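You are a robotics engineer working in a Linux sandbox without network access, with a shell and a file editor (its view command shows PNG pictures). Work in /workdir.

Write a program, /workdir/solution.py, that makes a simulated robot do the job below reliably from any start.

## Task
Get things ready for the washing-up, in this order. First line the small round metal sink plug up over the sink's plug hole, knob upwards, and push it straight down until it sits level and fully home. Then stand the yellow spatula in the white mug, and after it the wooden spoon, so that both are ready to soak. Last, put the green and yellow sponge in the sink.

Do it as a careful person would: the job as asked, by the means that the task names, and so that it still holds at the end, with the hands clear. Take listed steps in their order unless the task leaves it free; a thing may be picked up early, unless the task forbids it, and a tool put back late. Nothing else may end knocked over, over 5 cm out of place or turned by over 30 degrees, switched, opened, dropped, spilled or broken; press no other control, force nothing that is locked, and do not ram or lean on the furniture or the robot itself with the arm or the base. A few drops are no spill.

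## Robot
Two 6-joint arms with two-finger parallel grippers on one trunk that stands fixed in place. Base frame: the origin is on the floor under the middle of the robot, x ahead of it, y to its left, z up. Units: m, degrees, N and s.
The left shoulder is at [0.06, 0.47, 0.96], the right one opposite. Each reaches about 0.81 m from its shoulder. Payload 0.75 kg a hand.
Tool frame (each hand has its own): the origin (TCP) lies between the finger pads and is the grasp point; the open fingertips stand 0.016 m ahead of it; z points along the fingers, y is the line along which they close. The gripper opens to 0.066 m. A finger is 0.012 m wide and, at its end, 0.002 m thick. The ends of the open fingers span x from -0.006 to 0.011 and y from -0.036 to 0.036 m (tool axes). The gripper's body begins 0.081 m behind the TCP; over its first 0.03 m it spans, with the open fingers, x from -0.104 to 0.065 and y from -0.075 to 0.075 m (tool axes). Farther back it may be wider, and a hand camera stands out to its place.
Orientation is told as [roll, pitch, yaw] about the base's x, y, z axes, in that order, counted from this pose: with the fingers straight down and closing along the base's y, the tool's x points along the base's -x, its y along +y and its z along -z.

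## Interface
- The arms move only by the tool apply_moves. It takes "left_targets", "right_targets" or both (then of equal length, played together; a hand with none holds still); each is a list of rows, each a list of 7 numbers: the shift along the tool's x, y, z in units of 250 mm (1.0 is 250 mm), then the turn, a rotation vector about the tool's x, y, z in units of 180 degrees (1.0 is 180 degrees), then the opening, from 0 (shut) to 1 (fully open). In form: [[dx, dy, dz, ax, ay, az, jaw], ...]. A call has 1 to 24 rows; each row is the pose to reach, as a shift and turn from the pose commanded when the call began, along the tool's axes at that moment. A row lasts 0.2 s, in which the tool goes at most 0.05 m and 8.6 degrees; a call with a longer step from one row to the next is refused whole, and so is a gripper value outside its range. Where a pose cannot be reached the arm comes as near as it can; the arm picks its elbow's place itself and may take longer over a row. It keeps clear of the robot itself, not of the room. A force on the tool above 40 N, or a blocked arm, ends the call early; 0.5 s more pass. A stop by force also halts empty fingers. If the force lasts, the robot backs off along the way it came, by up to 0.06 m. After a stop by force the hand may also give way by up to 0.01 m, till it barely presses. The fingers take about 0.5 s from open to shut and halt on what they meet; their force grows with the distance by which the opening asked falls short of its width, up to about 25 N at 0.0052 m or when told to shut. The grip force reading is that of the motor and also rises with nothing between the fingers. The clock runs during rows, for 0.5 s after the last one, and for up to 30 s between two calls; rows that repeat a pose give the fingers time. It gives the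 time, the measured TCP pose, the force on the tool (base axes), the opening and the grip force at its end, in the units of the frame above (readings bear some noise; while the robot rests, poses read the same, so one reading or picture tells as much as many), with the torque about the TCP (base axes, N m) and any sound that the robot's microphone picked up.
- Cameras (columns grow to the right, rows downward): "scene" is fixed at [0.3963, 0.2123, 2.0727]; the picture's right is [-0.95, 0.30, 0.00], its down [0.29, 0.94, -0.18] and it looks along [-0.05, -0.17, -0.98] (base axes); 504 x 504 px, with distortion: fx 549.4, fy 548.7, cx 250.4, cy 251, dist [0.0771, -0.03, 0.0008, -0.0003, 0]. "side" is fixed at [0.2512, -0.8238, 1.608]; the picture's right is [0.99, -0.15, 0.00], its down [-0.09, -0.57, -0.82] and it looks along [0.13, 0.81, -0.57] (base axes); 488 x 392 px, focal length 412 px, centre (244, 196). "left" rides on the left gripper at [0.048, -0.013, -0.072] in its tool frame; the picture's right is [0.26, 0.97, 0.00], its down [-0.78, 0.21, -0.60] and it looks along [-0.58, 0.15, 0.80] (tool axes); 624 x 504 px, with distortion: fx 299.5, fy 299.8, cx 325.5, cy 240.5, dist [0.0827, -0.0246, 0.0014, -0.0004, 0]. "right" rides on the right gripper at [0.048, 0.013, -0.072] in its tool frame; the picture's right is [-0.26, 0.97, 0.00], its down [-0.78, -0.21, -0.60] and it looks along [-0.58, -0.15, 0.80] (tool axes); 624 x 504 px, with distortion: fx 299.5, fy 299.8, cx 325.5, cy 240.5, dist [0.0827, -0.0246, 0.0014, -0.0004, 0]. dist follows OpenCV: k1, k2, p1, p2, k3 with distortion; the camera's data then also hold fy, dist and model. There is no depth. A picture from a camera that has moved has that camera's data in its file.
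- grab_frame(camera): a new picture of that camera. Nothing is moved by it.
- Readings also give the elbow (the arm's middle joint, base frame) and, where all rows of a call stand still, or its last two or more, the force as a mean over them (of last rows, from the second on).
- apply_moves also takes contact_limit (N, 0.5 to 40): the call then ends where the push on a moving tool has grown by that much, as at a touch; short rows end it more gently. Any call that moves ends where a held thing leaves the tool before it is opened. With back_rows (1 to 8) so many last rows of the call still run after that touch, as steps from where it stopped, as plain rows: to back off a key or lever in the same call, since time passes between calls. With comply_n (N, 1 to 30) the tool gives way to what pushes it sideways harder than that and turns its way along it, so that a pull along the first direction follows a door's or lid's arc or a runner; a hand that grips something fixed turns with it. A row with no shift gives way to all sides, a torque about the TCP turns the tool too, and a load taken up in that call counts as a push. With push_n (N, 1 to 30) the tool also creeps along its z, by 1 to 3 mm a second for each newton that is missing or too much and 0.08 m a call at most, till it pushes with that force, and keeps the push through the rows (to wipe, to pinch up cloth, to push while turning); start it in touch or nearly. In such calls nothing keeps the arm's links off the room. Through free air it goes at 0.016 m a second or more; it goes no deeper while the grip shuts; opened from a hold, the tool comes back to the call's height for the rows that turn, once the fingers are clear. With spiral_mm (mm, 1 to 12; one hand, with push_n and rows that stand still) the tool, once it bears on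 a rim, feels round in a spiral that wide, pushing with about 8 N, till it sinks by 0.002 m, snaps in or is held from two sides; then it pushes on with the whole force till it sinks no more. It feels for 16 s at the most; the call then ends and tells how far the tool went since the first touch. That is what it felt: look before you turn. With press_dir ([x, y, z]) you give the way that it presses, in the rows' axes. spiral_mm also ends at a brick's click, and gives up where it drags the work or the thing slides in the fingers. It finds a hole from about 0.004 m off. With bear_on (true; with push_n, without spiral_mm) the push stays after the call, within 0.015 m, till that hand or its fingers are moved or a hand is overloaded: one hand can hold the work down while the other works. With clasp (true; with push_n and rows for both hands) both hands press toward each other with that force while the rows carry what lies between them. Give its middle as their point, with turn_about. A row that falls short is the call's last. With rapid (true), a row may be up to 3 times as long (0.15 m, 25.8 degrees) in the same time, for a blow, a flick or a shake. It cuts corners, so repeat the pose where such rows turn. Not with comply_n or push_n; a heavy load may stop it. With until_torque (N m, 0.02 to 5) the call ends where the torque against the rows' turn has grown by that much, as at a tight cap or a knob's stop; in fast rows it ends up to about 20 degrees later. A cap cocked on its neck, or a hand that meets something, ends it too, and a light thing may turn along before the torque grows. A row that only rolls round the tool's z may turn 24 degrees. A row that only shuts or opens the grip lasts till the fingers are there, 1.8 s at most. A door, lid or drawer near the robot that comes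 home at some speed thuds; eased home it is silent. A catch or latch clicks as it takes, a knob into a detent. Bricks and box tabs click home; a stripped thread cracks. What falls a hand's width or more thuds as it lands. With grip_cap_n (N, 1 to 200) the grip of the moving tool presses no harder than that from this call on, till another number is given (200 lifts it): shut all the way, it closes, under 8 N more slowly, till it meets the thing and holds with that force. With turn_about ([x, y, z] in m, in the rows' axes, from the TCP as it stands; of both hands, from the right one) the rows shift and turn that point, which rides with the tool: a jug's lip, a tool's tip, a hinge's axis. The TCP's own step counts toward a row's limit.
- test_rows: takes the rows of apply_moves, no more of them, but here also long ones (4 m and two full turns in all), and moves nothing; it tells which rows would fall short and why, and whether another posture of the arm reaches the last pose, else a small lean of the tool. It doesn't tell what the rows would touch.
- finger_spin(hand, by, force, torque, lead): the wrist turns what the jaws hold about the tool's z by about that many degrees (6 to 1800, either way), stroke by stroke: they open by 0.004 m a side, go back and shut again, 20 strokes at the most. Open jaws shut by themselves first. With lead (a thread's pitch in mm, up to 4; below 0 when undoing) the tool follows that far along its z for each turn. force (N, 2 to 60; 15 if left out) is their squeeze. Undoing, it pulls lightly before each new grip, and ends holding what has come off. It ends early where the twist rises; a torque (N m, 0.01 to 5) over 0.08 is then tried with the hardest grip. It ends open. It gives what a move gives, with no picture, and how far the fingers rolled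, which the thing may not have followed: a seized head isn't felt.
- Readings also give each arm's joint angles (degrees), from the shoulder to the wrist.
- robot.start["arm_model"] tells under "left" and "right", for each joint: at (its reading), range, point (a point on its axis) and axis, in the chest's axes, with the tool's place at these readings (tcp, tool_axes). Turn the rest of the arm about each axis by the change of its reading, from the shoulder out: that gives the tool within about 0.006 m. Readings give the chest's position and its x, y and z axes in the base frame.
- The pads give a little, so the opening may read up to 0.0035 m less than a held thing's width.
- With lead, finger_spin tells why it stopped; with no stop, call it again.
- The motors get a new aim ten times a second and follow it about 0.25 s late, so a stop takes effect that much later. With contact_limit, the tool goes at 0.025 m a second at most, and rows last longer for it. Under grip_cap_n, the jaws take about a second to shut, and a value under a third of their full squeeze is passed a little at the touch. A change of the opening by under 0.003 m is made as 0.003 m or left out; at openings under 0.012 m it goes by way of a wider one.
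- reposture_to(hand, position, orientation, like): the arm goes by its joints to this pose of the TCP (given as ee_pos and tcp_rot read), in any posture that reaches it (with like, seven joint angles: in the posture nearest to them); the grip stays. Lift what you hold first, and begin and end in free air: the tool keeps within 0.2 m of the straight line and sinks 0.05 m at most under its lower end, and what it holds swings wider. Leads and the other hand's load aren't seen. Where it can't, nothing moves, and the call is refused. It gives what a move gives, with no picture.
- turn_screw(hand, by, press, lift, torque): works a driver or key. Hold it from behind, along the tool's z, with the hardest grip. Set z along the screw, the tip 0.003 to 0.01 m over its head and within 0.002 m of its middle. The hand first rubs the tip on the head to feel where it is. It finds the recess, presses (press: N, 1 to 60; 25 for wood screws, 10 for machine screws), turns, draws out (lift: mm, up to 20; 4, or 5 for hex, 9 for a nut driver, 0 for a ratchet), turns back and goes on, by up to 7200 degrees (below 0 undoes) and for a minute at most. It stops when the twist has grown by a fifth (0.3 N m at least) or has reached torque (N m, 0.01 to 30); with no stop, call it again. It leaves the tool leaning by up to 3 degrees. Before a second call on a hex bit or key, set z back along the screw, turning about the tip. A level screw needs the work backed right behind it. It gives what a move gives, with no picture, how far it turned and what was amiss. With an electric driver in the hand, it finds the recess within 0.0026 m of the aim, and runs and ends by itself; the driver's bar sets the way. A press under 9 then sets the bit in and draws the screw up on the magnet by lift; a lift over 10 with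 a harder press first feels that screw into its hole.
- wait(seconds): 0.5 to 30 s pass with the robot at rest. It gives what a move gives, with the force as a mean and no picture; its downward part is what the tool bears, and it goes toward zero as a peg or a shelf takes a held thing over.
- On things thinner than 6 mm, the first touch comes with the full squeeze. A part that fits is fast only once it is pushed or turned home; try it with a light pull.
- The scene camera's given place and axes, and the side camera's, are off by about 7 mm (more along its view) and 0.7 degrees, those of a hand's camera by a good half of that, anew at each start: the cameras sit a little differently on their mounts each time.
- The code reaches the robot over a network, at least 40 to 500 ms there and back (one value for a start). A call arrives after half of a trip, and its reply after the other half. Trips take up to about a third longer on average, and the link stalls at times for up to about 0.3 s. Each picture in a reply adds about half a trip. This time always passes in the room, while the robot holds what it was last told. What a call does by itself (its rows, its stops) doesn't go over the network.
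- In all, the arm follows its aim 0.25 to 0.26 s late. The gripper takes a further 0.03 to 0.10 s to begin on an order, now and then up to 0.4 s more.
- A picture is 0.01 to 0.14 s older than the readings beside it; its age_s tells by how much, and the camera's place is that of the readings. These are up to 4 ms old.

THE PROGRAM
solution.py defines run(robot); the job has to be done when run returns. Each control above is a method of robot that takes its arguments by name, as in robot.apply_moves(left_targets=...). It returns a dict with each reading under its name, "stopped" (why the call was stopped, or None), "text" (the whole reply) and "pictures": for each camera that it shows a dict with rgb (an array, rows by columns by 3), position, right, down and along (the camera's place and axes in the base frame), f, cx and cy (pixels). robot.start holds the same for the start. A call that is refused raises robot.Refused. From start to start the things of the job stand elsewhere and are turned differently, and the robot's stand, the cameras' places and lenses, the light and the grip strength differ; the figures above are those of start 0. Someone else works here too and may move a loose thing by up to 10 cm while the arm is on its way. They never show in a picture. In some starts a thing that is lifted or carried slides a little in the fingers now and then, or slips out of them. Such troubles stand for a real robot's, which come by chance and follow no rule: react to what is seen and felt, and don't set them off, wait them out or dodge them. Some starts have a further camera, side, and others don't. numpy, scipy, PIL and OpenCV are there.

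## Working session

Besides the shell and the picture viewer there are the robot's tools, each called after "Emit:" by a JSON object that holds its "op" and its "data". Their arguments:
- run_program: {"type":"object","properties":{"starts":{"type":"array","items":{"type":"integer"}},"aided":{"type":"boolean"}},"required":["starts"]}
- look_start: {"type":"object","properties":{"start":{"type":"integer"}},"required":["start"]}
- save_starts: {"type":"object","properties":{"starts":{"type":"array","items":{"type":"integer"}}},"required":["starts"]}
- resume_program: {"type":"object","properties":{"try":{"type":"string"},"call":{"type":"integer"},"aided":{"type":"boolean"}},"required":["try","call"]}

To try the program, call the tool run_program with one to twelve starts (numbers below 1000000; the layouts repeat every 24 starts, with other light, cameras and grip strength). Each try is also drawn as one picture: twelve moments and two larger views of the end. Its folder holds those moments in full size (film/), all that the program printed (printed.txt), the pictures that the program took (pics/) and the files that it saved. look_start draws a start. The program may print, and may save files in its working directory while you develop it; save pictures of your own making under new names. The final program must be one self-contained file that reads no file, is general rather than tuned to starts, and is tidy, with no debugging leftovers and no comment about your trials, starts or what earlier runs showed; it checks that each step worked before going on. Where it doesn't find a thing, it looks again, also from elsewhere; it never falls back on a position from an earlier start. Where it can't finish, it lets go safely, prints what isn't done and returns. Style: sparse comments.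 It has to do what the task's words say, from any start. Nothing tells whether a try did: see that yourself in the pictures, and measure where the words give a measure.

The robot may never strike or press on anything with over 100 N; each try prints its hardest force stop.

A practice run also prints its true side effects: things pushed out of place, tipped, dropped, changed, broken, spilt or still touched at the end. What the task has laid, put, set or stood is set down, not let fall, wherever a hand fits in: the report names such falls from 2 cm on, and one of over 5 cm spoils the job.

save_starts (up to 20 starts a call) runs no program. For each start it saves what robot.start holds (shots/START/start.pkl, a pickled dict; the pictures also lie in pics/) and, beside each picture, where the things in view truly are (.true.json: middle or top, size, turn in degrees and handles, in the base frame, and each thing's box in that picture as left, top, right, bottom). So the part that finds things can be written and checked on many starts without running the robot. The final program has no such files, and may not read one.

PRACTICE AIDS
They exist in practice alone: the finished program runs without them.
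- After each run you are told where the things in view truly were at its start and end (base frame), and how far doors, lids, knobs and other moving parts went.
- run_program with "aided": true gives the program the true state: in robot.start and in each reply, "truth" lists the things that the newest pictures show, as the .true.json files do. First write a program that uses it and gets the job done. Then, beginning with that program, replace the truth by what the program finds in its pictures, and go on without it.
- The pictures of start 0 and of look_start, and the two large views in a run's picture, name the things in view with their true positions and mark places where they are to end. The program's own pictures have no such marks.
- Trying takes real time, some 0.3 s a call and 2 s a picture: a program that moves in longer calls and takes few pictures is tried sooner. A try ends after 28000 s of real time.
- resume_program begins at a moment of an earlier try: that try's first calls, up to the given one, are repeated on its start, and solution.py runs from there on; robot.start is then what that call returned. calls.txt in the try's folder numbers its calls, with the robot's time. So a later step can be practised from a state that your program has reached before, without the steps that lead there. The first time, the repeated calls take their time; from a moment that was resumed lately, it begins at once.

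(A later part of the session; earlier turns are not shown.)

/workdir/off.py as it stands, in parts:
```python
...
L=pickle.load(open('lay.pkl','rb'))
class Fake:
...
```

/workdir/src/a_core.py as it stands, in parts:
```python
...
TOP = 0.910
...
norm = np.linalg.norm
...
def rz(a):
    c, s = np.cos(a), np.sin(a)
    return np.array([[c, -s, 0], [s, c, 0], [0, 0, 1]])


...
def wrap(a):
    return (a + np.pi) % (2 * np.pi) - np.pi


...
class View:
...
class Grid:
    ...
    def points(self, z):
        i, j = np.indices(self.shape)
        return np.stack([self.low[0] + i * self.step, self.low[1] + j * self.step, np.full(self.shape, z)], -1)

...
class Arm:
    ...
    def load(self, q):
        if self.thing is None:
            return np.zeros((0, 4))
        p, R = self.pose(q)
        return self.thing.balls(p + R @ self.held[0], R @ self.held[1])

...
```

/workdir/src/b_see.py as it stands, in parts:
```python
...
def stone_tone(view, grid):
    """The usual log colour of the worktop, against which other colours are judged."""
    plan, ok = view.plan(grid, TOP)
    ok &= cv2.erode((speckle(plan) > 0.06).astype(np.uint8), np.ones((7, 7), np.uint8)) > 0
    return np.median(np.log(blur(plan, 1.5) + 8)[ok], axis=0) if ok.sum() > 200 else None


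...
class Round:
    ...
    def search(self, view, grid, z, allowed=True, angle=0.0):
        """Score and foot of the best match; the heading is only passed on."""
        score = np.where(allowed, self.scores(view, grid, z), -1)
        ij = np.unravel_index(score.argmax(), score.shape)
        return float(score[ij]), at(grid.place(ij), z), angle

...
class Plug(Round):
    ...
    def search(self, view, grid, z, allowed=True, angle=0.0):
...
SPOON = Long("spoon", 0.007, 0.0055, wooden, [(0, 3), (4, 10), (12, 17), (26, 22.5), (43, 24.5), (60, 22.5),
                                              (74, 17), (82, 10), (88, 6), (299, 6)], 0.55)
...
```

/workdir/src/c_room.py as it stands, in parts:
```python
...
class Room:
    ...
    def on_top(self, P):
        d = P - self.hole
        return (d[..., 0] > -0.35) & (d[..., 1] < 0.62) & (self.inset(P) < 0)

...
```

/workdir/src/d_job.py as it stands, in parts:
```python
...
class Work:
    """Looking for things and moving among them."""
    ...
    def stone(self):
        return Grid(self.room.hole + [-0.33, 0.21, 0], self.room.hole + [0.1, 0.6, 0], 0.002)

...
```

```bash
cd /workdir && cat src/c_room.py src/d_job.py
```

```text
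# ---------------------------------------------------------------- keeping clear of the room

# Balls (x, y, z, radius) that cover the shut finger on the tool's +y side, and the rest of the hand.
FINGER_BALLS = np.array([[3, 1, 9, 6], [2, 6, -4, 11], [0, 9, -20, 14], [10, 15, -42, 13], [-14, 15, -42, 13],
                         [10, 20, -62, 14], [-18, 20, -62, 14]]) / 1000
HAND_BALLS = np.array([[x, y, -88, 20] for x in (-17, 6) for y in (-58, -30, 0, 30, 58)]
                      + [[52, -11, -86, 20], [52, 11, -86, 20], [35, 0, -115, 22], [-55, 0, -125, 25],
                         [-95, -12, -118, 36], [-95, 12, -118, 36], [-8, 0, -135, 40], [-8, 0, -190, 46]]) / 1000
# The tap and the kettle as upright posts (x, y from the plug hole, radius, foot, top).
FITTINGS = np.array([[0.02, 0, 0.02, 1.11, 1.22], [0.06, 0, 0.03, 1.19, 1.28], [0.13, 0, 0.05, 1.19, 1.28],
                     [0.2, 0, 0.06, 0.9, 1.24], [0.047, 0.476, 0.092, 0.9, 0.96], [0.047, 0.476, 0.078, 0.9, 1.16],
                     [0.047, 0.375, 0.032, 0.9, 1.15], [-0.05, 0.423, 0.02, 0.9, 0.96]])


class Room:
    def __init__(self, hole):
        self.hole = hole
        self.loose = {}

    def inset(self, P):
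        """How far points lie inside the sink's walls, seen from above."""
        x, y = P[..., 0] - self.hole[0], P[..., 1] - self.hole[1]
        return np.minimum(np.minimum(x + 0.205, 0.135 - x), 0.168 - np.abs(y))

    def on_top(self, P):
        d = P - self.hole
        return (d[..., 0] > -0.35) & (d[..., 1] < 0.62) & (self.inset(P) < 0)

    def above(self, balls):
        """Clearance from the worktop, the sink and the wall cupboards."""
        P, r = balls[:, :3], balls[:, 3]
        inset, z = self.inset(P), P[:, 2]
        d = np.where(inset > 0, np.minimum(np.hypot(inset, np.maximum(z - TOP, 0)), z - FLOOR), z - TOP)
        cupboard = np.maximum(self.hole[0] - 0.1 - P[:, 0], 1.38 - z)
        return (np.minimum(d, cupboard) - r).min()

    def beside(self, balls, but=()):
        """Clearance from what stands on the worktop."""
        posts = np.vstack([FITTINGS + np.r_[self.hole[:2], 0, 0, 0]]
                          + [posts for thing, posts in self.loose.items() if thing not in but])
        out = norm(balls[:, None, :2] - posts[:, :2], axis=-1) - posts[:, 2]
        over = np.maximum(balls[:, None, 2] - posts[:, 4], posts[:, 3] - balls[:, None, 2])
        d = np.hypot(np.maximum(out, 0), np.maximum(over, 0)) + np.minimum(np.maximum(out, over), 0)
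        return (d - balls[:, None, 3]).min()


def placed(balls, p, R):
    return np.c_[p + balls[:, :3] @ R.T, balls[:, 3]]


def body(arm, q, width):
    """The balls of the fingers, and those of the hand and the forearm."""
    p, R = arm.pose(q)
    elbow, wrist = arm.chain(q)[3][2:4]
    finger = FINGER_BALLS + [0, width / 2, 0, 0]
    forearm = np.c_[elbow + (wrist - elbow) * np.linspace(0, 1, 8)[:, None], np.full(8, 0.035)]
    return placed(np.vstack([finger, finger * [1, -1, 1, 1]]), p, R), np.vstack([placed(HAND_BALLS, p, R), forearm])


# ---------------------------------------------------------------- looking and moving about

class Work:
    """Looking for things and moving among them."""

    def __init__(self, robot):
        self.robot = robot
        self.shared = {"reading": robot.start}
        self.left, self.right = Arm(robot, "left", self.shared), Arm(robot, "right", self.shared)
        self.places = {}
        self.room = None
        self.tone = None

    def other(self, arm):
        return self.right if arm is self.left else self.left

    def gauge(self, arm, but=(), coming=()):
        """A function that gives the clearance of the arm and its load, also from the other's coming postures."""
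        width, other = arm.read("width"), self.other(arm)
        others = np.vstack([np.vstack(body(other, q, other.read("width")) + (other.load(q),))
                            for q in (other.q, *coming)])

        def clearance(q):
            balls = np.vstack(body(arm, q, width) + (arm.load(q),))
            apart = (norm(balls[:, None, :3] - others[:, :3], axis=-1) - balls[:, 3:] - others[:, 3]).min()
            return min(self.room.above(balls), self.room.beside(balls, but), apart - 0.02)

        return clearance

    def route(self, arm, p, R):
        """The way to a pose with the most room, and by how much it falls short of enough."""
        clearance = self.gauge(arm)
        q0, q1 = arm.q, arm.solve(p, R)
        p0, R0 = arm.pose(q0)
        enough = 0.03 if arm.fixes else 0.055
        ends = clearance(q0) - 0.003, clearance(q1) - 0.003
        best = None, -1.0
        for rise, fall, draw in sorted(product((0, 0.06, 0.13, 0.21), (0, 0.06, 0.13, 0.21), (0, 0.6)), key=sum):
            a, b = (P + h * (UP - draw * unit(at(P - arm.shoulder, 0))) for P, h in ((p0, rise), (p, fall)))
            path = [q0] + (arm.line(a, R0, (p0, R0)) if rise else [])
            path += arm.arc(arm.solve(b, R), path[-1]) + (arm.line(p, R, (b, R)) if fall else [])
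            if (min(map(arm.spare, path)) < min(0, arm.spare(q0)) - 0.01
                    or np.abs(np.diff(path, axis=0)).max() > rad(25)):
                continue
            gone = np.cumsum(np.r_[0, norm(np.diff([arm.chain(q)[0] for q in path], axis=0), axis=1)])
            need = np.minimum(enough, np.minimum(ends[0] + 0.25 * gone, ends[1] + 0.25 * (gone[-1] - gone)))
            margin = 0.0
            for q, n in zip(path, need):
                margin = min(margin, clearance(q) - n)
                if margin < best[1]:
                    break
            if margin > best[1]:
                best = path[1:], margin
            if margin >= 0:
                break
        return best

    def travel(self, arm, p, R, tol=None):
        """Goes to a pose round what stands in the way; ends early if the load is lost."""
        laden = arm.holds()
        for _ in range(3):
            path, margin = self.route(arm, p, R)
            if margin < -0.02:
                break
            stop = arm.follow(path) or (tol and arm.settle(p, R, tol))
            if not stop or laden != arm.holds():
                return
        raise Trouble("no clear way for the " + arm.hand + " arm")

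    def park(self, arm):
        p, R = np.array([0.24, 0.52 * arm.side, 1.12]), aim(0)
        if norm(arm.pose()[0] - p) < 0.03:
            return
        if self.room:
            self.travel(arm, p, R)
        else:
            arm.follow(arm.arc(arm.solve(p, R)))

    def vantages(self, arm, target, sights, off=22, coming=()):
        """Free poses from which the hand's camera has the target so many degrees off the fingers' direction."""
        clearance = self.gauge(arm, coming=coming)
        for distance, tilt, yaw, roll in sights:
            sight = aim(bearing(target - arm.shoulder) + rad(yaw), rad(tilt)) @ rz(rad(roll))
            R = sight @ ry(rad(off))
            p = target - distance * sight[:, 2] - R @ [0.048, 0, -0.072]
            q = arm.solve(p, R)
            if arm.spare(q) > 0.1 and clearance(q) > (0.03 if arm.fixes else 0.06):
                yield p, R, q

    def overview(self):
        view = View(self.robot.grab_frame(camera="scene")["pictures"]["scene"])
        view.tone = self.tone
        for arm in (self.left, self.right):
            for ball in np.vstack(body(arm, arm.q, arm.read("width"))):
                u, v = view.project(ball[:3])
                cv2.circle(view.free, (int(u), int(v)), int(ball[3] * view.K[0, 0] / norm(ball[:3] - view.p)), 0, -1)
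        return view

    def stone(self):
        return Grid(self.room.hole + [-0.33, 0.21, 0], self.room.hole + [0.1, 0.6, 0], 0.002)

    def look(self, arm, fix=True):
        view = arm.look(fix)
        if arm.tone is None:
            arm.tone = stone_tone(view, self.stone())
        view.tone = self.tone if arm.tone is None else arm.tone
        return view

    def begin(self):
        for arm in (self.left, self.right):
            self.park(arm)
        for _ in range(3):
            self.left.call("wait", seconds=0.5)
            scene = self.shared["scene"] = self.overview()
            score, p, _ = HOLE.search(scene, Grid((0.35, -0.6), (0.9, 0.25), 0.002), FLOOR)
            if score > HOLE.least:
                break
        else:
            raise Trouble("the plug hole is not to be seen")
        self.room = Room(HOLE.refine(scene, p, 0, 0.0002)[0])
        self.tone = scene.tone = stone_tone(scene, self.stone())
        for thing in (MUG, SPONGE, SPATULA, SPOON, PLUG):
            self.spot(thing, scene)

    def calibrate(self, arm, count):
        """Learns the errors of the arm's readings from views of the open worktop."""
        target = at(self.room.hole + [-0.24, 0.3 if arm is self.right else 0.42, 0], TOP)
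        tried = []
        for _ in range(count + 3):
            sights = product((0.27, 0.34), (37, 22, 52, 67), (0, 35, -35, 70, -70), (0,))
            poses = [v for v in self.vantages(arm, target, sights) if all(norm(v[2] - q) > 0.1 for q in tried)]
            if len(arm.fixes) >= count or not poses:
                break
            p, R, q = max(poses, key=lambda v: arm.doubt(v[2]).trace()) if arm.fixes else poses[0]
            tried.append(q)
            self.travel(arm, p, R)
            self.look(arm)
        if len(arm.fixes) < 2:
            raise Trouble("the " + arm.hand + " camera can't be tied to the scene")

    def note(self, thing, p, angle):
        self.places[thing] = p, angle
        if thing is MUG:
            handle = [[*(p + r * heading(angle))[:2], 0.012, TOP, TOP + 0.085] for r in (0.05, 0.066)]
            posts = [[p[0], p[1], 0.041, TOP, RIM]] + handle
        elif thing is PLUG:
            posts = [[p[0], p[1], 0.034, p[2], p[2] + 0.01], [p[0], p[1], 0.01, p[2], p[2] + 0.028]]
        else:
            top = p[2] + thing.height + thing.thick + 0.003
            posts = [[x, y, r, p[2], top] for x, y, _, r in thing.balls(p, rz(angle))]
        self.room.loose[thing] = np.array(posts)

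    def forget(self, thing):
        self.places.pop(thing, None)
        self.room.loose.pop(thing, None)

    def spot(self, thing, view, near=None):
        """Looks for a thing in one view, round a place or anywhere on the worktop and in the sink."""
        hole, span = self.room.hole, thing.length / 2 + 0.02
        if near is None:
            grid = Grid(hole + [-0.36 - span, -0.55, 0], hole + [0.25, 0.62 + span, 0], thing.step)
        else:
            grid = Grid(near - 0.14 - span, near + 0.14 + span, thing.step)
        P, found = grid.points(0), []
        close = np.ones(grid.shape, bool) if near is None else norm(P - at(near, 0), axis=-1) < 0.14
        if thing is PLUG:
            close &= norm(P - at(hole, 0), axis=-1) > 0.015
        if thing in (PLUG, SPONGE) and MUG in self.places:
            close &= norm(P - at(self.places[MUG][0], 0), axis=-1) > 0.065
        opening = self.room.inset(P + (view.p - P) * (TOP - FLOOR) / (view.p[2] - FLOOR)) > -0.01
        for z, allowed in ((TOP, self.room.on_top(P)), (FLOOR, opening & (self.room.inset(P) > 0.01))):
            if (allowed & close).any() and (near is None or abs(near[2] - z) < 0.05):
                found.append(thing.search(view, grid, z, allowed & close))
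        score, p, angle = max(found, key=lambda f: f[0], default=(0, None, None))
        if score < thing.least:
            return False
        fine, turned, fits, seen = thing.refine(view, p, angle, 0.0002)
        if seen < 0.7:
            return False
        if norm(fine - p) < 0.012 and fits > 0.3:
            p, angle = fine, turned
        self.note(thing, p, handle_side(view, p) if thing is MUG else angle)
        return True

    def confirm(self, thing, view, slack=0.001):
        """Measures a thing anew where it was last seen; part of it may be hidden."""
        old, angle = self.places[thing]
        span = thing.length / 2 + 0.045
        grid = Grid(old - span, old + span, 0.002)
        score, p, angle = thing.search(view, grid, old[2], norm(grid.points(old[2]) - old, axis=-1) < 0.02, angle)
        fine, angle, fits, seen = thing.refine(view, p, angle, slack)
        if score < 0.85 * thing.least * max(seen, 0.6) or fits < 0.3 or norm(fine - p) > 0.012:
            return False
        self.note(thing, fine if isinstance(thing, Round) else at(fine, old[2]), angle)
        return True

    def find(self, thing, arm):
        """Looks for a thing from above, then with the arms out of the way, then with a hand's camera."""
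        for parked in (False, True):
            if parked:
                self.park(self.other(arm))
                self.park(arm)
            scene = self.overview()
            if thing in self.places and self.spot(thing, scene, self.places[thing][0]):
                return
            if parked and self.spot(thing, scene):
                return
        eye = self.other(arm) if arm.holds() else arm
        eye.grip(OPEN)
        for x, y, z in ((-0.22, 0.3, TOP), (-0.22, 0.5, TOP), (-0.28, 0.1, TOP), (-0.28, -0.12, TOP), (-0.05, 0, FLOOR)):
            target = at(self.room.hole + [x, y, 0], z)
            pose = next(self.vantages(eye, target, product((0.34, 0.4), (37, 52, 67), (0, 30, -30), (0,))), None)
            if pose:
                self.travel(eye, *pose[:2])
                if self.spot(thing, self.look(eye)):
                    return
        raise Trouble("the " + thing.name + " is not to be seen")
```

```bash
cd /workdir && cat src/e_steps.py; cat src/dev.py; cat mk.sh sm.sh sub.py
```

```text
# ---------------------------------------------------------------- the job

TIP = np.array([0.0034, 0, 0.016])
PAD = np.array([0.0027, 0, 0.009])
CORNERS = np.array(list(product((0.0455, -0.0455), (0.0305, -0.0305), (0,))))
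TRIES = 7
# Where along it a utensil is best held, and its tip's offset and its lean in the mug, away from the hand.
STANCE = {SPATULA: (0.14, 0.011, rad(9)), SPOON: (0.17, -0.008, rad(-10))}
# The least and the greatest opening with each thing between the fingers.
WIDTHS = {PLUG: (0.014, 0.024), SPATULA: (0.006, 0.019), SPOON: (0.006, 0.016), SPONGE: (0.003, 0.03)}


class Grasp:
    """The tool's pose in the axes of a lying thing, and the thing's pose in the tool's once it is held."""

    def __init__(self, cost, p, R, opening, way, middle, axes):
        self.cost, self.p, self.R, self.opening, self.way = cost, p, R, opening, way
        self.held = R.T @ (middle - p), R.T @ axes

    def pose(self, foot, angle, back=0.0):
        return foot + rz(angle) @ (self.p + back * self.way), rz(angle) @ self.R


def handle_grasps(thing):
    for step, tilt, skew, opening, flip in product(range(-5, 9), range(24, -33, -8), (0, 7, -7, 14, -14),
                                                   (0.036, 0.027), (0, np.pi)):
        along = STANCE[thing][0] + 0.012 * step
        if along < thing.length - 0.035:
            spot = (thing.length / 2 - along) * heading(0)
            R, axes = aim(rad(skew), rad(tilt)) @ rz(flip), rz(rad(skew))
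            gap = 0.005 * abs(np.sin(rad(tilt))) + 0.002 * (thing is SPOON)
            cost = 0.6 * abs(step) + abs(tilt - 22) / 10 + abs(skew) / 5 + (opening < 0.03) + 2 * flip + 2 * (tilt < 0)
            yield Grasp(cost, spot + gap * UP - R @ TIP, R, opening, UP, spot - axes @ spot + thing.height * UP, axes)


def corner_grasps(angle):
    """The sponge is as wide as the open hand, so it is pinched at a corner, rather a near one."""
    for corner, tilt in product(CORNERS, (20, 12, 28, 4)):
        inward = unit(-np.sign(corner))
        R, spot = aim(bearing(inward), rad(tilt)), corner + 0.022 * inward
        yield Grasp(abs(tilt - 20) / 8 + (rz(angle) @ corner)[0] / 0.01, spot + 0.008 * UP - R @ TIP, R, OPEN, UP,
                    0.016 * UP, np.eye(3))


def upright(thing, held, tip, side, lean):
    """The tool's pose that has a utensil head down, leaning toward the heading side."""
    x = -np.cos(lean) * UP - np.sin(lean) * heading(side)
    z = np.sin(lean) * UP - np.cos(lean) * heading(side)
    R = np.c_[x, cross(z, x), z] @ held[1].T
    return tip - x * thing.length / 2 - R @ held[0], R


class Job(Work):
    def __init__(self, robot):
        super().__init__(robot)
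        self.leaning = None

    # ---- picking up

    def choose(self, arm, thing, grasps, usable=bool):
        """The cheapest usable grasp, where a lack of room costs too; None if there is none."""
        best, least = None, np.inf
        for grasp in sorted(grasps, key=lambda g: g.cost):
            if grasp.cost >= least:
                break
            p, R = grasp.pose(*self.places[thing])
            q = arm.solve(p, R)
            spare = min(arm.spare(q), arm.spare(arm.solve(*grasp.pose(*self.places[thing], 0.065))))
            if spare < 0.01:
                continue
            fingers, rest = body(arm, q, grasp.opening)
            room = min(self.room.beside(fingers, (thing,)) + 0.012, self.room.beside(rest, (thing,)),
                       self.room.above(rest))
            if thing in STANCE:
                swung = thing.balls(p + R @ grasp.held[0], R @ grasp.held[1])
                room = min(room, self.room.beside(swung, (thing,)) + 0.018)
            cost = grasp.cost + max(0, 0.02 - room) / 0.003 + max(0, 0.3 - spare) / 0.3
            if cost < least and room > -0.004 and usable(grasp):
                best, least = grasp, cost
        return best

    def pick(self, arm, thing, grasp, heights):
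        """Closes in on a thing, looking anew at each height, takes it and lifts it."""
        if grasp is None:
            raise Trouble("there is no room to take hold of the " + thing.name)
        arm.grip(grasp.opening)
        for height in heights:
            far, old = height == heights[0], self.places[thing]
            if far:
                while height > 0.065 and arm.spare(arm.solve(*grasp.pose(*old, height))) < 0.01:
                    height -= 0.005
                self.travel(arm, *grasp.pose(*old, height))
            elif arm.go(*grasp.pose(*old, height), 0.7, 0.003):
                return False
            view = self.look(arm, far and old[0][2] > TOP - 0.05)
            if not self.confirm(thing, view, 0.003 if thing is PLUG else 0.001):
                self.spot(thing, view, old[0])
                return False
        p, R = grasp.pose(*self.places[thing])
        stop = arm.go(*grasp.pose(*self.places[thing], heights[-1] / 3), 0.6, 0.002) or arm.lower(p, R, 0.001)
        least, most = WIDTHS[thing]
        if stop or not least < arm.grip(0) < most:
            arm.grip(grasp.opening)
            arm.shift(0.08 * UP, 0.6)
            return False
        arm.thing, arm.held, arm.taken = thing, grasp.held, (p, R)
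        self.room.loose.pop(thing)
        if thing is SPONGE:
            self.draw_off_rim(arm)
        arm.shift(0.045 * UP, 0.5)
        return arm.holds()

    # ---- the plug

    def seat_pose(self, arm, hole):
        """The tool's axes over the hole: as upright as the arm's reach allows."""
        for tilt in range(12, 52, 2):
            R = aim(bearing(hole - arm.shoulder), rad(tilt))
            if arm.solve(hole + 0.022 * UP - R @ PAD, R)[2] > rad(52):
                break
        return R, rad(tilt)

    def knob_grasps(self, arm, tilt):
        for yaw in (0, 20, -20, 45, -45):
            R = aim(bearing(self.places[PLUG][0] - arm.shoulder) + rad(yaw), tilt)
            yield Grasp(abs(yaw) / 20, 0.022 * UP - R @ PAD, R, 0.056, -R[:, 2], np.zeros(3), np.eye(3))

    def plug_offset(self, view, hole, near, span):
        """The hole's place by its flange, and the plug's offset from it if the plug is seen."""
        fine, _, fits, _ = HOLE.refine(view, hole, 0, 0.002)
        if fits > 0.4:
            hole = fine
        score, p = PLUG.match(view, at(near, hole[2]), span)
        return hole, p - hole if score > 0.2 else None

    def seat(self, arm, R):
        hole, level = self.room.hole, R @ arm.held[1]
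        back = -heading(bearing(hole - arm.shoulder))
        aside = 0.05 * UP + 0.085 * R[:, 1] + 0.03 * back
        self.travel(arm, hole - R @ arm.held[0] + aside, R, 0.005)
        if not arm.holds():
            return False
        view = self.look(arm, False)
        score, p, _ = HOLE.search(view, Grid(hole - 0.08, hole + 0.08, 0.0015), FLOOR)
        if score > HOLE.least and norm(p - hole) < 0.02:
            hole = HOLE.refine(view, p, 0, 0.004)[0]
        p = PLUG.match(view, view.tool_p + view.tool_R @ arm.held[0], 0.008)[1]
        arm.held = view.tool_R.T @ (PLUG.refine(view, p, 0, 0.003)[0] - view.tool_p), R.T @ level
        goal = hole - R @ arm.held[0]
        arm.go(goal + 0.035 * UP, R, 0.7)
        for count in range(5):
            if count:
                arm.go(goal + 0.009 * UP, R, 0.4, 0.005)
            arm.lower(goal, R, 0.002)
            if not arm.holds():
                return False
            view = self.look(arm, False)
            hole, off = self.plug_offset(view, hole, view.tool_p + view.tool_R @ arm.held[0], 0.007)
            if off is None or norm(off) < 0.002:
                break
            goal = at(view.tool_p - off, goal[2])
        reach = norm((hole - arm.shoulder)[:2])
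        push = 0.08 * reach ** 2 * unit(0.25 * back - UP)
        if not arm.nudge(push, (0.1, 0.25, 0.4, 0.55, 0.7, 0.85, 1, 1, 1, 1, 1)):
            arm.nudge(-push - 0.015 * reach * unit(push), (0.15, 0.4, 0.65, 0.85, 1))
        arm.lead = np.zeros(6)
        arm.grip(0.056)
        self.note(PLUG, hole, 0.0)
        arm.shift(-0.07 * R[:, 2], 0.6)
        return True

    def plug(self):
        arm = self.right
        self.calibrate(arm, 4)
        R, tilt = self.seat_pose(arm, self.room.hole)
        near = False
        for _ in range(TRIES):
            if not near:
                self.find(PLUG, arm)
            heights = (0.06,) if near else (0.14, 0.06)
            near = False
            if self.pick(arm, PLUG, self.choose(arm, PLUG, self.knob_grasps(arm, tilt)), heights) and self.seat(arm, R):
                hole = self.places[PLUG][0]
                hole, off = self.plug_offset(self.look(arm, False), hole, hole, 0.05)
                if off is not None:
                    self.note(PLUG, hole + off, 0.0)
                    if norm(off) < 0.004:
                        return
                    near = True
        raise Trouble("the plug is not home")

    # ---- the utensils

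    def stages(self, thing, held, side):
        """The tool's poses over the mug, inside its rim and on its bottom."""
        _, off, lean = STANCE[thing]
        tip = self.places[MUG][0] + off * heading(side)
        return [upright(thing, held, tip + (z - TOP) * UP, side, a)
                for z, a in ((RIM + 0.03, 0), (RIM - 0.035, 0), (BOTTOM - 0.002, lean))]

    def postures(self, thing, held, side):
        poses = self.stages(thing, held, side)
        p, R = poses[-1]
        return [self.left.solve(*pose) for pose in poses + [(p - 0.07 * R[:, 2], R)]]

    def side_for(self, thing, held):
        """The heading along which the hand has most room to come to the mug, or None."""
        arm, rated = self.left, []
        ahead = bearing(self.places[MUG][0] - arm.shoulder)
        for yaw in (25, 35, 45, 60, 75, -25, -35, -50):
            side = ahead + rad(yaw)
            postures = self.postures(thing, held, side)
            balls = np.vstack([np.vstack(body(arm, q, 0.04)) for q in postures])
            room = min(self.room.above(balls), self.room.beside(balls, (thing,)))
            if room > 0.006 and min(map(arm.spare, postures)) > 0.03:
                askew = abs(wrap(side - self.leaning)) if thing is SPOON and self.leaning is not None else 0
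                rated.append((abs(yaw - 30) / 40 + max(0, 0.025 - room) / 0.008 + askew, side))
        return min(rated)[1] if rated else None

    def watch(self, side, coming=()):
        """Brings the right camera to where it has the mug and what is above it in view, across the heading side."""
        target = at(self.places[MUG][0], 1.05)
        best = np.degrees(side - bearing(target - self.right.shoulder)) + 68
        sights = sorted(product(np.arange(0.31, 0.6, 0.03), (60, 66), range(-20, 41, 10), (-90, 90)),
                        key=lambda s: s[0] / 0.05 + s[1] / 12 + abs(s[2] - best) / 12)
        pose = next(self.vantages(self.right, target, sights, 56, coming), None)
        if pose is None:
            raise Trouble("there is no place from which to watch the mug")
        self.right.grip(OPEN)
        self.travel(self.right, *pose[:2])

    def mask_mug(self, view):
        mug = self.places[MUG][0]
        wall = circles(mug, [(0.042, 0, 0), (0.042, 0.095, 0)])[0]
        view.hide(wall[(wall - mug) @ at(view.p - mug, 0) > 0])
        return view

    def insert(self, thing):
        arm = self.left
        self.spot(MUG, self.overview(), self.places[MUG][0])
        side = self.side_for(thing, arm.held)
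        if side is None:
            return False
        self.travel(arm, *self.stages(thing, arm.held, side)[0])
        if not arm.holds():
            return False
        self.look(arm)
        self.watch(side, self.postures(thing, arm.held, side))
        for stage, tries in enumerate((5, 3, 3)):
            for count in range(tries):
                if stage or count:
                    arm.go(*self.stages(thing, arm.held, side)[stage], 0.4, 0.002 if stage < 2 else None)
                view = self.look(self.right)
                if not arm.holds():
                    return False
                if stage == 0 and not self.confirm(MUG, view, 0.004) and not self.spot(MUG, view, self.places[MUG][0]):
                    return False
                p, R = arm.pose()
                middle, axes, score = thing.in_air(self.mask_mug(view), p + R @ arm.held[0], R @ arm.held[1], p + R @ TIP)
                if score < 0.25:
                    if stage == 0:
                        return False
                    break
                arm.held = R.T @ (middle - p), R.T @ axes
                goal, E = self.stages(thing, arm.held, side)[stage]
                off = thing.axis(middle, axes, 0.0) - thing.axis(goal + E @ arm.held[0], E @ arm.held[1], 0.0)
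                near = off[2] < 0.005 if stage == 2 else norm(off[:2]) < 0.004
                if near and norm(turn_of(E @ R.T)) < rad(6):
                    break
        arm.grip(0.045)
        self.forget(thing)
        arm.shift(-0.07 * arm.pose()[1][:, 2], 0.5)
        return True

    def stands(self, thing, views):
        mug = self.places[MUG][0]
        middle, axes, score = thing.in_mug([self.mask_mug(view) for view in views], mug)
        if score < 0.6:
            return False
        self.room.loose[thing] = np.array([[x, y, r + 0.008, z - 0.015, z + 0.015]
                                           for x, y, z, r in thing.balls(middle, axes) if z > RIM])
        if thing is SPATULA:
            self.leaning = bearing(thing.axis(middle, axes, 0.12) - mug)
        return True

    def landed_in_mug(self, thing):
        """A second look at the mug, with the left hand out of the way."""
        self.room.loose[thing] = np.array([[*self.places[MUG][0][:2], 0.08, RIM, TOP + thing.length]])
        self.park(self.left)
        self.find(MUG, self.left)
        self.watch(0.0)
        self.forget(thing)
        return self.stands(thing, [self.look(self.right), self.overview()])

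    def handy_place(self, thing, grasp):
        """The tool's pose that lays a utensil where it is easy to take, or None."""
        for yaw, x, y in product((-60, -90, -30, 0, 30, 90), (-0.27, -0.3, -0.22), (0.35, 0.25, 0.45, 0.15)):
            foot = at(self.room.hole + [x, y, 0], TOP)
            p, R = grasp.pose(foot, rad(yaw))
            q, balls = self.left.solve(p, R), thing.balls(foot, rz(rad(yaw)))
            if (self.left.spare(q) > 0.15 and self.room.on_top(balls[:, :3] - [0.015, 0, 0]).all()
                    and self.room.beside(np.vstack([balls, *body(self.left, q, 0.04)]), (thing,)) > 0.025):
                return p, R
        return None

    def stand(self, thing):
        arm, heights = self.left, (0.12, 0.036)
        self.park(self.right)
        self.calibrate(arm, 3)
        for _ in range(TRIES):
            self.park(self.right)
            self.find(thing, arm)
            self.find(MUG, arm)
            grasp = self.choose(arm, thing, handle_grasps(thing), lambda g: self.side_for(thing, g.held) is not None)
            if grasp is None:
                grasp = self.choose(arm, thing, handle_grasps(thing), lambda g: self.handy_place(thing, g))
                if self.pick(arm, thing, grasp, heights):
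                    arm.taken = self.handy_place(thing, grasp) or arm.taken
            elif self.pick(arm, thing, grasp, heights):
                if self.insert(thing):
                    arm.grip(OPEN)
                    if self.stands(thing, [self.look(self.right), self.look(arm), self.overview()]):
                        return
                by_mug = norm((arm.pose()[0] - self.places[MUG][0])[:2]) < 0.16
                if by_mug and not arm.holds() and self.landed_in_mug(thing):
                    return
            self.put_back(arm)
        raise Trouble("the " + thing.name + " does not stand in the mug")

    # ---- the sponge

    def draw_off_rim(self, arm):
        """Foam can catch under the sink's rim, and comes free only sideways."""
        foot, angle = self.places[SPONGE]
        corners = foot + CORNERS @ rz(angle).T
        inside = np.c_[corners[:, 0] - self.room.hole[0] + 0.252, 0.2 - np.abs(corners[:, 1] - self.room.hole[1])]
        front, side = inside[inside.min(1).argmax()]
        if min(front, side) > 0 and foot[2] > TOP - 0.05:
            away = -heading(0) if front < side else np.sign(foot[1] - self.room.hole[1]) * heading(np.pi / 2)
            step = (0.04 + min(front, side, 0.02)) * away
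            arm.shift(step + 0.004 * UP, 0.4)
            arm.shift(0.02 * UP - 0.7 * step, 0.5)

    def spot_in_sink(self, arm, held):
        """The tool's pose that sets the sponge on the sink's floor, clear of the plug and the walls."""
        rated = []
        for x, y, yaw in product((-0.115, -0.1, -0.085, -0.07), (-0.08, -0.055, -0.03, 0.03, 0.055, 0.08),
                                 (0, 25, -25, 50, -50, 75, -75)):
            foot = at(self.room.hole + [x, y, 0], FLOOR)
            R = rz(bearing(foot - arm.shoulder) + rad(yaw) - bearing(held[1][2])) @ held[1].T
            p = foot + 0.016 * UP - R @ held[0]
            q = arm.solve(p, R)
            if np.hypot(x, y) > 0.108 and arm.spare(q) > 0.1:
                rest = body(arm, q, OPEN)[1]
                rated.append((min(self.room.above(rest), self.room.beside(rest), 0.04) - abs(yaw) / 5000, p, R))
        room, p, R = max(rated, key=lambda r: r[0], default=(0, None, None))
        return (p, R) if room > 0.005 else None

    def sponge(self):
        arm = self.right
        self.park(self.left)
        for _ in range(TRIES):
            self.find(SPONGE, arm)
            grasp = self.choose(arm, SPONGE, corner_grasps(self.places[SPONGE][1]),
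                                lambda g: self.spot_in_sink(arm, g.held))
            if self.pick(arm, SPONGE, grasp, (0.13, 0.07, 0.036)):
                p, R = self.spot_in_sink(arm, arm.held)
                self.travel(arm, p + 0.04 * UP, R)
                if arm.holds():
                    arm.lower(p, R, 0)
                if arm.holds():
                    arm.grip(OPEN)
                    self.note(SPONGE, at(p + R @ arm.held[0], FLOOR), bearing(R @ arm.held[1][:, 0]))
                    arm.go(p + 0.1 * UP, R, 0.6)
                    self.park(arm)
                    self.find(SPONGE, arm)
                    if self.places[SPONGE][0][2] < TOP - 0.05:
                        return
        raise Trouble("the sponge is not in the sink")

    # ---- giving up

    def put_back(self, arm):
        if arm.holds():
            p, R = arm.taken
            self.travel(arm, p + 0.04 * UP, R)
            arm.go(p, R, 0.4)
            arm.grip(min(OPEN, arm.read("width") + 0.025))
            arm.shift(0.08 * UP, 0.6)

    def leave(self):
        for arm in (self.right, self.left):
            try:
                self.put_back(arm)
                self.park(arm)
            except (Trouble, self.robot.Refused) as trouble:
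                print("The", arm.hand, "arm stays where it is:", trouble)


def run(robot):
    job = Job(robot)
    steps = [("plug in the plug hole", job.plug), ("spatula in the mug", lambda: job.stand(SPATULA)),
             ("wooden spoon in the mug", lambda: job.stand(SPOON)), ("sponge in the sink", job.sponge)]
    try:
        job.begin()
        while steps:
            steps[0][1]()
            steps.pop(0)
    except (Trouble, robot.Refused) as trouble:
        print("Stopped:", trouble)
    job.leave()
    print("Not done: " + ", ".join(name for name, _ in steps) if steps else "All done.")

# ---- dev hooks
import pickle as _pk, os as _os, time as _time
np.set_printoptions(precision=4, suppress=True, linewidth=200)
_LOG=open('log.txt','w'); _VIEWS=[]; _W=[]
def log(*a): print(*a,file=_LOG,flush=True)
def keep(tag,v):
    d=dict(v.__dict__); d.pop('grey',None); d['free']=np.packbits(d['free']>0.5); d['tag']=tag; d['rgb']=cv2.imencode('.png',v.rgb)[1]
    _pk.dump(d,open(f'view_{len(_VIEWS):03d}.pkl','wb')); _VIEWS.append(tag); return len(_VIEWS)-1
def _truth(r):
    for t in r.get('truth') or []:
        if t['name'] in ('kitchen sink plug hole','plug','spatula','wooden spoon','sponge','mug'):
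            k=(tuple(t.get('centre',t.get('top'))),t.get('yaw'),t.get('tilt'))
            if _TR.get(t['name'])!=k: _TR[t['name']]=k; log('      TRUE',t['name'],*k)
_TR={}
_look=Work.look
def _look2(self,arm,*a,**k):
    p0,R0=arm.pose(); v=_look(self,arm,*a,**k); v.q=arm.q; v.other=self.other(arm).pose(); v.held=(self.left.held,self.right.held); v.places={t.name:p for t,p in self.places.items()}; v.width=arm.read('width'); v.truth=dict(_TR)
    log('  view',keep(arm.hand,v),arm.hand,'t',self.shared['reading']['time'],'' if arm.mounted else 'UNMOUNTED','fixed',v.fixed,'tcp',v.tool_p,'innov',np.round((v.tool_p-p0)*1000,1),np.round(np.degrees(turn_of(v.tool_R@R0.T)),1)); return v
Work.look=_look2
_ov=Work.overview
def _ov2(self):
    if not _W:
        _W.append(self); g=self.robot.grab_frame
        def g2(**k): r=g(**k); _truth(r); return r
        try: self.robot.grab_frame=g2
        except Exception: pass
    v=_ov(self); v.places={t.name:p for t,p in self.places.items()}; v.truth=dict(_TR); log('  view',keep('scene',v),'scene'); return v
Work.overview=_ov2
_follow=Arm.follow
_MV=[]
def _follow2(self,path,*a,**k):
    path=list(path); q0=self.q; s=_follow(self,path,*a,**k); _MV.append(dict(hand=self.hand,q0=q0,goal=path[-1],n=len(path),q=self.q,F=self.read('contact_force'),T=self.read('ft_torque'),stop=s,t=self.shared['reading']['time'],shoulder=self.shoulder)); _pk.dump(_MV,open('mv.pkl','wb')); p,R=self.chain(path[-1])[:2]; p1,R1=self.chain(self.q)[:2]
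    log('    mv',self.hand[0],self.shared['reading']['time'],'n',len(path),'to',np.round(self.pose()[0],4),'err',np.round((p1-p)*1000,1),'%.1f'%np.degrees(norm(turn_of(R1@R.T))),'q',np.degrees(self.q).round().astype(int),'F',np.round(self.read('contact_force')).astype(int),'w',self.read('width'),s or '')
    return s
Arm.follow=_follow2
_call=Arm.call
def _call2(self,name,**a):
    r=_call(self,name,**a)
    for l in r.get('text','').split('\n'):
        if not l.startswith(('time','left','right','chest','truth','stops so far','(the force','force is')) and l.strip(): log('      |',l[:200])
    if r.get('stopped'): log('  STOP',self.hand,r['time'],r['stopped'])
    return r
Arm.call=_call2
def _wrap(cls,name,fmt):
    f=getattr(cls,name)
    def g(self,*a,**k):
        r=f(self,*a,**k); t=fmt(self,a,r)
        if t: log('  ',name,t)
        return r
    setattr(cls,name,g)
_deg=lambda a:'%.0f'%np.degrees(a) if a is not None else None
for _c in (Round,Plug,Long):
    _wrap(_c,'search',lambda s,a,r:'%s %.2f %s %s'%(s.name,r[0],r[1],_deg(r[2])))
for _c in (Round,Long):
    _wrap(_c,'refine',lambda s,a,r:'%s %s %s fits %.2f seen %.2f'%(s.name,r[0],_deg(r[1]),r[2],r[3]))
_wrap(Long,'in_air',lambda s,a,r:'%s %.2f tip %s up %s moved %s %.1f'%(s.name,r[2],s.axis(r[0],r[1],0.),-r[1][:,0],np.round(a[2].T@(r[0]-a[1])*1000,1),np.degrees(turn_of(a[2].T@r[1])[1])))
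_wrap(Long,'in_mug',lambda s,a,r:'%s %.2f tip %s lean %.0f toward %.0f'%(s.name,r[2],np.round((s.axis(r[0],r[1],0.)-a[1])*1000),np.degrees(np.arccos(-r[1][2,0])),np.degrees(bearing(-r[1][:,0]))))
_wrap(Arm,'grip',lambda s,a,r:'%s %s -> %s force %s'%(s.hand,a,r,s.read('grip_force')) if a[0]<0.06 else '')
_wrap(Arm,'nudge',lambda s,a,r:'%s F %s at %s'%(a[0],s.read('contact_force'),s.pose()[0]) if norm(a[0]) else '')
_wrap(Job,'choose',lambda s,a,r:r and '%s cost %.1f p %s tilt %.0f yaw %.0f open %s'%(a[1].name,r.cost,r.p,np.degrees(np.arccos(-r.R[2,2])),np.degrees(bearing(r.R[:,1])-np.pi/2),r.opening))
_wrap(Job,'plug_offset',lambda s,a,r:'%s %s'%(r[0],None if r[1] is None else np.round(r[1]*1000,1)))
_wrap(Plug,'match',lambda s,a,r:'%.2f %s span %s'%(r[0],r[1],a[2]) if a[2]!=0.008 else '')
_wrap(Work,'route',lambda s,a,r:'%s margin %.3f'%(a[0].hand,r[1]))
for _n in ('pick','seat','insert','stands','confirm','spot'):
    _wrap(Job,_n,lambda s,a,r:'=> %s'%r if r else '=> FAILED')

import atexit as _ae
_run=run
def run(robot):
    t=_time.process_time(); _run(robot); log('cpu',_time.process_time()-t)
#!/bin/bash
cat src/a_core.py src/b_see.py src/c_room.py src/d_job.py src/e_steps.py "$@" > solution.py; python3 -m py_compile solution.py
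#!/bin/bash
# key events of a run
grep -n -E "STOP|  (pick|seat|insert|stands|choose|grip) |confirm => FAILED|\| |plug_offset" runs/$1/log.txt | grep -v -E "grip (left|right) \(0\.0[2-5]" | cut -c1-${2:-130}
def sub(f,a,b):
    f='src/'+f+'.py'; s=open(f).read(); assert s.count(a)==1,(f,a,s.count(a)); open(f,'w').write(s.replace(a,b))
def cut(f,a,z,b):
    f='src/'+f+'.py'; s=open(f).read(); assert s.count(a)==1,(f,a,s.count(a)); i=s.index(a); j=s.index(z,i+1); open(f,'w').write(s[:i]+b+s[j:])
```

```bash
cd /workdir && ls; ls shots | tr '\n' ' '; echo; ls runs | tail -30 | tr '\n' ' '; echo; cat off.py; echo ----; cat x7.py; echo ----; cat x8.py; echo ---; cat vw.py vw2.py
```

```text
__pycache__
lay.pkl
lay.py
m1.py
mk.sh
mont.py
mounts.pkl
o1
o2
off.py
pics
runs
shots
sm.sh
solution.py
src
src_bak1
src_bak2
start0
sub.py
summ.py
t1.py
t10.py
t11.py
t12.py
t13.py
t14.py
t15.py
t16.py
t17.py
t18.py
t19.py
t2.py
t3.py
t4.py
t5.py
t6.py
t7.py
t8.py
t9.py
u1.py
u2.py
u3.py
u4.py
v
vw.py
vw2.py
w1.py
w2.py
w3.py
x1.py
x2.py
x3.py
x4.py
x5.py
x6.py
x7.py
x8.py
0 1 10 11 12 13 14 15 16 17 18 19 2 20 21 22 23 24 25 26 27 28 29 3 30 31 32 33 34 35 36 37 38 39 4 5 6 7 8 9 
017_start2 018_start2 019_start2 020_start2 021_start2 022_start2 023_start2 024_start1 024_start19 024_start23 024_start8 025_start0 025_start19 025_start23 025_start4 025_start5 025_start6 025_start7 025_start9 026_start19 027_start19 028_start19 029_start10 029_start11 029_start12 029_start13 029_start14 029_start15 029_start19 029_start23 
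import sys,pickle,json,types,os
import numpy as np
np.set_printoptions(precision=4,suppress=True,linewidth=220)
exec(''.join(open(f'src/{f}.py').read() for f in ('a_core','b_see','c_room','d_job','e_steps') if os.path.exists(f'src/{f}.py')))
L=pickle.load(open('lay.pkl','rb'))
class Fake:
    def __init__(s,st): s.start=st
def setq(W,arm,q):
    r=W.shared['reading']; r[arm.hand+'_joint angles']=list(np.insert(np.degrees(q*arm.sign),2,0)); r[arm.hand+'_ee_pos']=arm.chain(q)[0]
def world(s,cls=None):
    st=dict(pickle.load(open(f'shots/{s}/start.pkl','rb'))); W=(cls or Work)(Fake(st)); W.room=Room(L[s]['hole'])
    for th in (MUG,SPONGE,SPATULA,SPOON,PLUG): W.note(th,*L[s][th.name])
    for a in (W.left,W.right): setq(W,a,a.solve(np.array([0.24,0.52*a.side,1.12]),aim(0)))
    return W
----
from vw2 import *
import re,glob
from itertools import product
C=np.array(list(product((0.0455,-0.0455),(0.0305,-0.0305),(0,))))
L=pickle.load(open('lay.pkl','rb'))
base=wooden
res={0:[],0.4:[],0.8:[]}
for r in sorted(glob.glob('runs/02[59]_*')):
    s=int(r.split('start')[1]); txt=open(r+'/log.txt').read(); V=views(r[5:])
    hole=np.array([float(x) for x in re.search(r'refine plug hole \[([^\]]*)\]',txt).group(1).split()])
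    sv=[v for v in V if v.tag=='right' and 'sponge' in v.places and v.tool_p[2]<0.975 and norm((v.tool_p-v.places['sponge'][0])[:2])<0.06 and v.held[0] is not None]
    if sv:
        p,a=sv[0].places['sponge']; P,A=L[s]['sponge']
        print(s,'est %.1f true %.1f'%(1000*((p+C@rz(a).T)[:,0].max()-hole[0]+0.252),1000*((P+C@rz(A).T)[:,0].max()-L[s]['hole'][0]+0.252)),end=' | ')
    for v in V:
        if v.tag=='left' and 'spoon' in v.places and v.width<0.04 and v.width>0.02 and v.tool_p[2]<1.07:
            old,ang=v.places['spoon']
            if abs((rz(ang).T@(v.tool_p-old))[1])>0.015 or norm((v.tool_p-old)[:2])>0.1: continue
            for sh in res:
                SPOON.colour=lambda view,shade=0,sh=sh:base(view,sh)
                span=0.2; g=Grid(old-span,old+span,0.002)
                sc,p,a=SPOON.search(v,g,old[2],norm(g.points(old[2])-old,axis=-1)<0.02,ang); f=SPOON.refine(v,p,a,0.001)
                res[sh].append((sc/max(f[3],0.6),f[2]))
print()
for sh,x in res.items(): x=np.array(x); print(sh,len(x),np.sort(x[:,0])[:8].round(2),np.median(x[:,0]).round(2),np.sort(x[:,1])[:8].round(2),np.median(x[:,1]).round(2))
----
from vw2 import *
import re,glob
def mask(view,mug):
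    wall = circles(mug, [(0.042, 0, 0), (0.042, 0.095, 0)])[0]; view.hide(wall[(wall - mug) @ at(view.p - mug, 0) > 0]); return view
ims=[]
for r in sorted(glob.glob('runs/029_*')):
    txt=open(r+'/log.txt').read(); V=views(r[5:]); out=r[9:]
    for name in ('spatula','spoon'):
        k=int(re.findall(r'view (\d+) scene',txt[:txt.index('in_mug '+name)])[-1]); vs=V[k-2:k+1]; mug=vs[-1].places['mug'][0]; vs=[mask(v,mug) for v in vs]
        for gain in (1,1.6):
            SPOON.colour=lambda view,shade=0:np.minimum(1,gain*wooden(view,shade))
            out+=' | %s %.2f'%(name[:3],SPOON.in_mug(vs,mug)[2])
        if name=='spoon':
            out+=str([round(SPOON.in_mug([v],mug)[2],2) for v in vs])
            if r[-2:] in ('12','15'):
                for v in vs[:2]: ims+=[v.rgb,np.repeat((wooden(v,0.8)*v.free*255).astype(np.uint8)[...,None],3,2)]
    v=[v for v in V if v.tag=='scene'][-1]; mug=v.places['mug'][0]; mask(v,mug)
    out+=' end %.2f %.2f'%(SPOON.in_mug([v],mug)[2],SPATULA.in_mug([v],mug)[2])
    hole=np.array([float(x) for x in re.search(r'refine plug hole \[([^\]]*)\]',txt).group(1).split()])
    sc,p=PLUG.match(v,hole,0.03); out+=' plug %.2f %s'%(sc,np.round((p-hole)[:2]*1000,1))
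    print(out)
sheet(ims,4,scale=0.55)
---
import sys,pickle,glob; sys.path.insert(0,'src')
from a_core import *
np.set_printoptions(precision=4,suppress=True,linewidth=200)
def load(f,cls=View):
    d=pickle.load(open(f,'rb')); v=cls.__new__(cls); v.__dict__.update(d)
    if v.rgb.ndim<3: v.rgb=cv2.imdecode(v.rgb,1); v.free=np.unpackbits(v.free)[:v.h*v.w].reshape(v.h,v.w)
    v.free=v.free.astype(np.float32); v.grey=blur(v.rgb.mean(2),0.7); return v
def views(run,cls=View): return [load(f,cls) for f in sorted(glob.glob(f'runs/{run}/view_*.pkl'))]
def sheet(ims,cols,out='v/a.png',scale=1,labels=None):
    ims=[cv2.resize(i,None,fx=scale,fy=scale,interpolation=cv2.INTER_AREA if scale<1 else cv2.INTER_CUBIC) if scale!=1 else i for i in ims]
    h=max(i.shape[0] for i in ims); w=max(i.shape[1] for i in ims); rows=(len(ims)+cols-1)//cols
    M=np.zeros((rows*h,cols*w,3),np.uint8)
    for k,i in enumerate(ims):
        r,c=divmod(k,cols); M[r*h:r*h+i.shape[0],c*w:c*w+i.shape[1]]=i
        if labels is not None: cv2.putText(M,str(labels[k]),(c*w+3,r*h+14),0,0.5,(0,255,255),1)
    cv2.imwrite(out,M[...,::-1])
def ortho(v,o,ex,ey,xr,yr,res,g=0.01,gam=1.0):
    xs=np.arange(xr[0],xr[1],res); ys=np.arange(yr[0],yr[1],res); X,Y=np.meshgrid(xs,ys)
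    P=np.array(o)+X[...,None]*np.array(ex)+Y[...,None]*np.array(ey)
    im=cv2.remap(v.rgb,v.project(P).astype(np.float32),None,cv2.INTER_CUBIC); im=((im/255)**gam*255).astype(np.uint8); o2=im.copy()
    for k in range(int(np.ceil(xr[0]/g)),int(xr[1]/g)+1):
        c=int(round((k*g-xr[0])/res)); cv2.line(o2,(c,0),(c,len(ys)),(0,0,255) if k else (255,0,0)); 
        if k%2==0: cv2.putText(im,str(round(k*g*1000)),(c+1,10),0,0.35,(255,0,255))
    for k in range(int(np.ceil(yr[0]/g)),int(yr[1]/g)+1):
        c=int(round((k*g-yr[0])/res)); cv2.line(o2,(0,c),(len(xs),c),(0,0,255) if k else (255,0,0))
        if k%2==0: cv2.putText(im,str(round(k*g*1000)),(0,c-1),0,0.35,(255,0,255))
    return cv2.addWeighted(im,0.75,o2,0.25,0)
import json
def shot(s,cam='scene',cls=View):
    st=pickle.load(open(f'shots/{s}/start.pkl','rb')); v=cls(st['pictures'][cam]); T={}
    for c in ('side','left','right','scene'):
        try: T.update({t['name']:t for t in json.load(open(f'shots/{s}/pics/000_{c}.true.json'))['things']})
        except FileNotFoundError: pass
    return v,T
def pos(t): return np.array(t.get('centre',t.get('top')))
from vw import *
import vw
exec(open('src/b_see.py').read())
def overlay(v,P,size=400,pad=1.25,col=(255,0,255)):
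    uv=v.project(P); c=(uv.max(0)+uv.min(0))/2; h=(uv.max(0)-uv.min(0)).max()/2*pad; k=size/2/h
    im=cv2.warpAffine(v.rgb,np.array([[k,0,size/2-c[0]*k],[0,k,size/2-c[1]*k]]),(size,size),flags=cv2.INTER_CUBIC)
    for u in (uv-c)*k+size/2: cv2.circle(im,(int(round(u[0])),int(round(u[1]))),1,col,-1)
    return im
def pts(K,p,a,v): return circles(p,K.rings)[0] if isinstance(K,Round) else K.outline(p+K.height*UP,rz(a),v)[0]
```

```bash
cd /workdir && cat > x9.py <<'E'
from off import *
import time
base=wooden
for sh in (0.0,0.2,0.4):
    SPOON.colour=lambda view,shade=sh:base(view,shade)
    out=[]
    for s in range(0,40,1):
        st=dict(pickle.load(open(f'shots/{s}/start.pkl','rb'))); v=View(st['pictures']['scene'])
        W=Work(Fake(st)); W.room=Room(L[s]['hole']); v.tone=stone_tone(v,W.stone())
        hole=L[s]['hole']; span=0.17
        grid=Grid(hole+[-0.36-span,-0.55,0],hole+[0.25,0.62+span,0],0.003); P=grid.points(0)
        sc,p,a=SPOON.search(v,grid,TOP,W.room.on_top(P))
        tp,ta=L[s]['spoon']
        far=W.room.on_top(P)&(np.abs((P-tp)@rz(ta))[...,1]>0.07)
        sc2=SPOON.search(v,grid,TOP,far)[0]
        out.append((sc,sc2,norm((p-tp)[:2]),abs(wrap(a-ta))))
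    out=np.array(out); print(sh,'true',np.sort(out[:,0])[:8].round(2),'false',np.sort(out[:,1])[-6:].round(2),'err',np.sort(out[:,2])[-4:].round(3),np.sort(out[:,3])[-3:].round(2),flush=True)
E
timeout 570 python3 x9.py
```

```text
Traceback (most recent call last):
  File "/workdir/x9.py", line 9, in <module>
    W=Work(Fake(st)); W.room=Room(L[s]['hole']); v.tone=stone_tone(v,W.stone())
                                  ~^^^
KeyError: 24
```

```bash
cd /workdir && cat lay.py | head -30; sed -i 's/range(0,40,1)/range(0,24,1)/' x9.py; timeout 570 python3 x9.py
```

```text
import sys,pickle,json,types
from vw import shot,pos
import numpy as np
src=''.join(open(f'src/{f}.py').read() for f in ('a_core','b_see','c_room','d_job'))
exec(src)
class Fake:
    def __init__(s,st): s.start=st
    def grab_frame(s,camera): return s.start
L={}
for s in range(24):
    v,T=shot(s); st=pickle.load(open(f'shots/{s}/start.pkl','rb')); W=Work(Fake(st))
    sc=W.shared['scene']=View(st['pictures']['scene']); _,p,_=HOLE.search(sc,Grid((0.35,-0.6),(0.9,0.25),0.002),FLOOR); W.room=Room(p); W.tone=sc.tone=stone_tone(sc,W.stone())
    h=pos(T['kitchen sink plug hole']); d={'hole':h}
    for th,n in ((MUG,'mug'),(SPONGE,'sponge'),(SPATULA,'spatula'),(SPOON,'wooden spoon'),(PLUG,'plug')):
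        ok=W.spot(th,sc); t=T[n]; c=at(pos(t),TOP)
        if th is MUG:
            a=rad(t['yaw']); hd=np.array(t['handles'][0]); a=bearing(hd-c); c=c-0.0185*heading(a); print(s,'mug handle err %.0f'%np.degrees(wrap(a-W.places[th][1])),end=' ')
        elif th is PLUG: a=0
        elif th is SPONGE: k=np.array(t['corners']); e=[k[1]-k[0],k[2]-k[1]]; a=bearing(max(e,key=norm))
        else:
            a=rad(t['yaw'])
            if th is SPOON: a=a if np.cos(a-bearing(np.array(t['handles'][0])-c))<0 else a+np.pi
            elif ok and np.cos(a-W.places[th][1])<0: a+=np.pi
            print(n[:3],ok,'%.0f'%np.degrees(wrap(a)),'rel %.0f'%np.degrees(wrap(a-bearing(c-W.left.shoulder))),end=' ')
        d[th.name]=(c,wrap(a))
    print(); L[s]=d
pickle.dump(L,open('lay.pkl','wb'))
0.0 true [0.51 0.77 0.84 0.85 0.87 0.88 0.88 0.9 ] false [0.36 0.37 0.37 0.37 0.38 0.4 ] err [0.021 0.021 0.024 0.035] [0.02 0.02 3.14]
0.2 true [0.53 0.77 0.85 0.86 0.87 0.88 0.88 0.89] false [0.37 0.37 0.38 0.38 0.4  0.41] err [0.021 0.021 0.024 0.035] [0.02 0.02 3.14]
0.4 true [0.54 0.76 0.86 0.86 0.87 0.88 0.88 0.89] false [0.37 0.37 0.38 0.38 0.41 0.41] err [0.021 0.021 0.024 0.035] [0.02 0.02 3.14]
```

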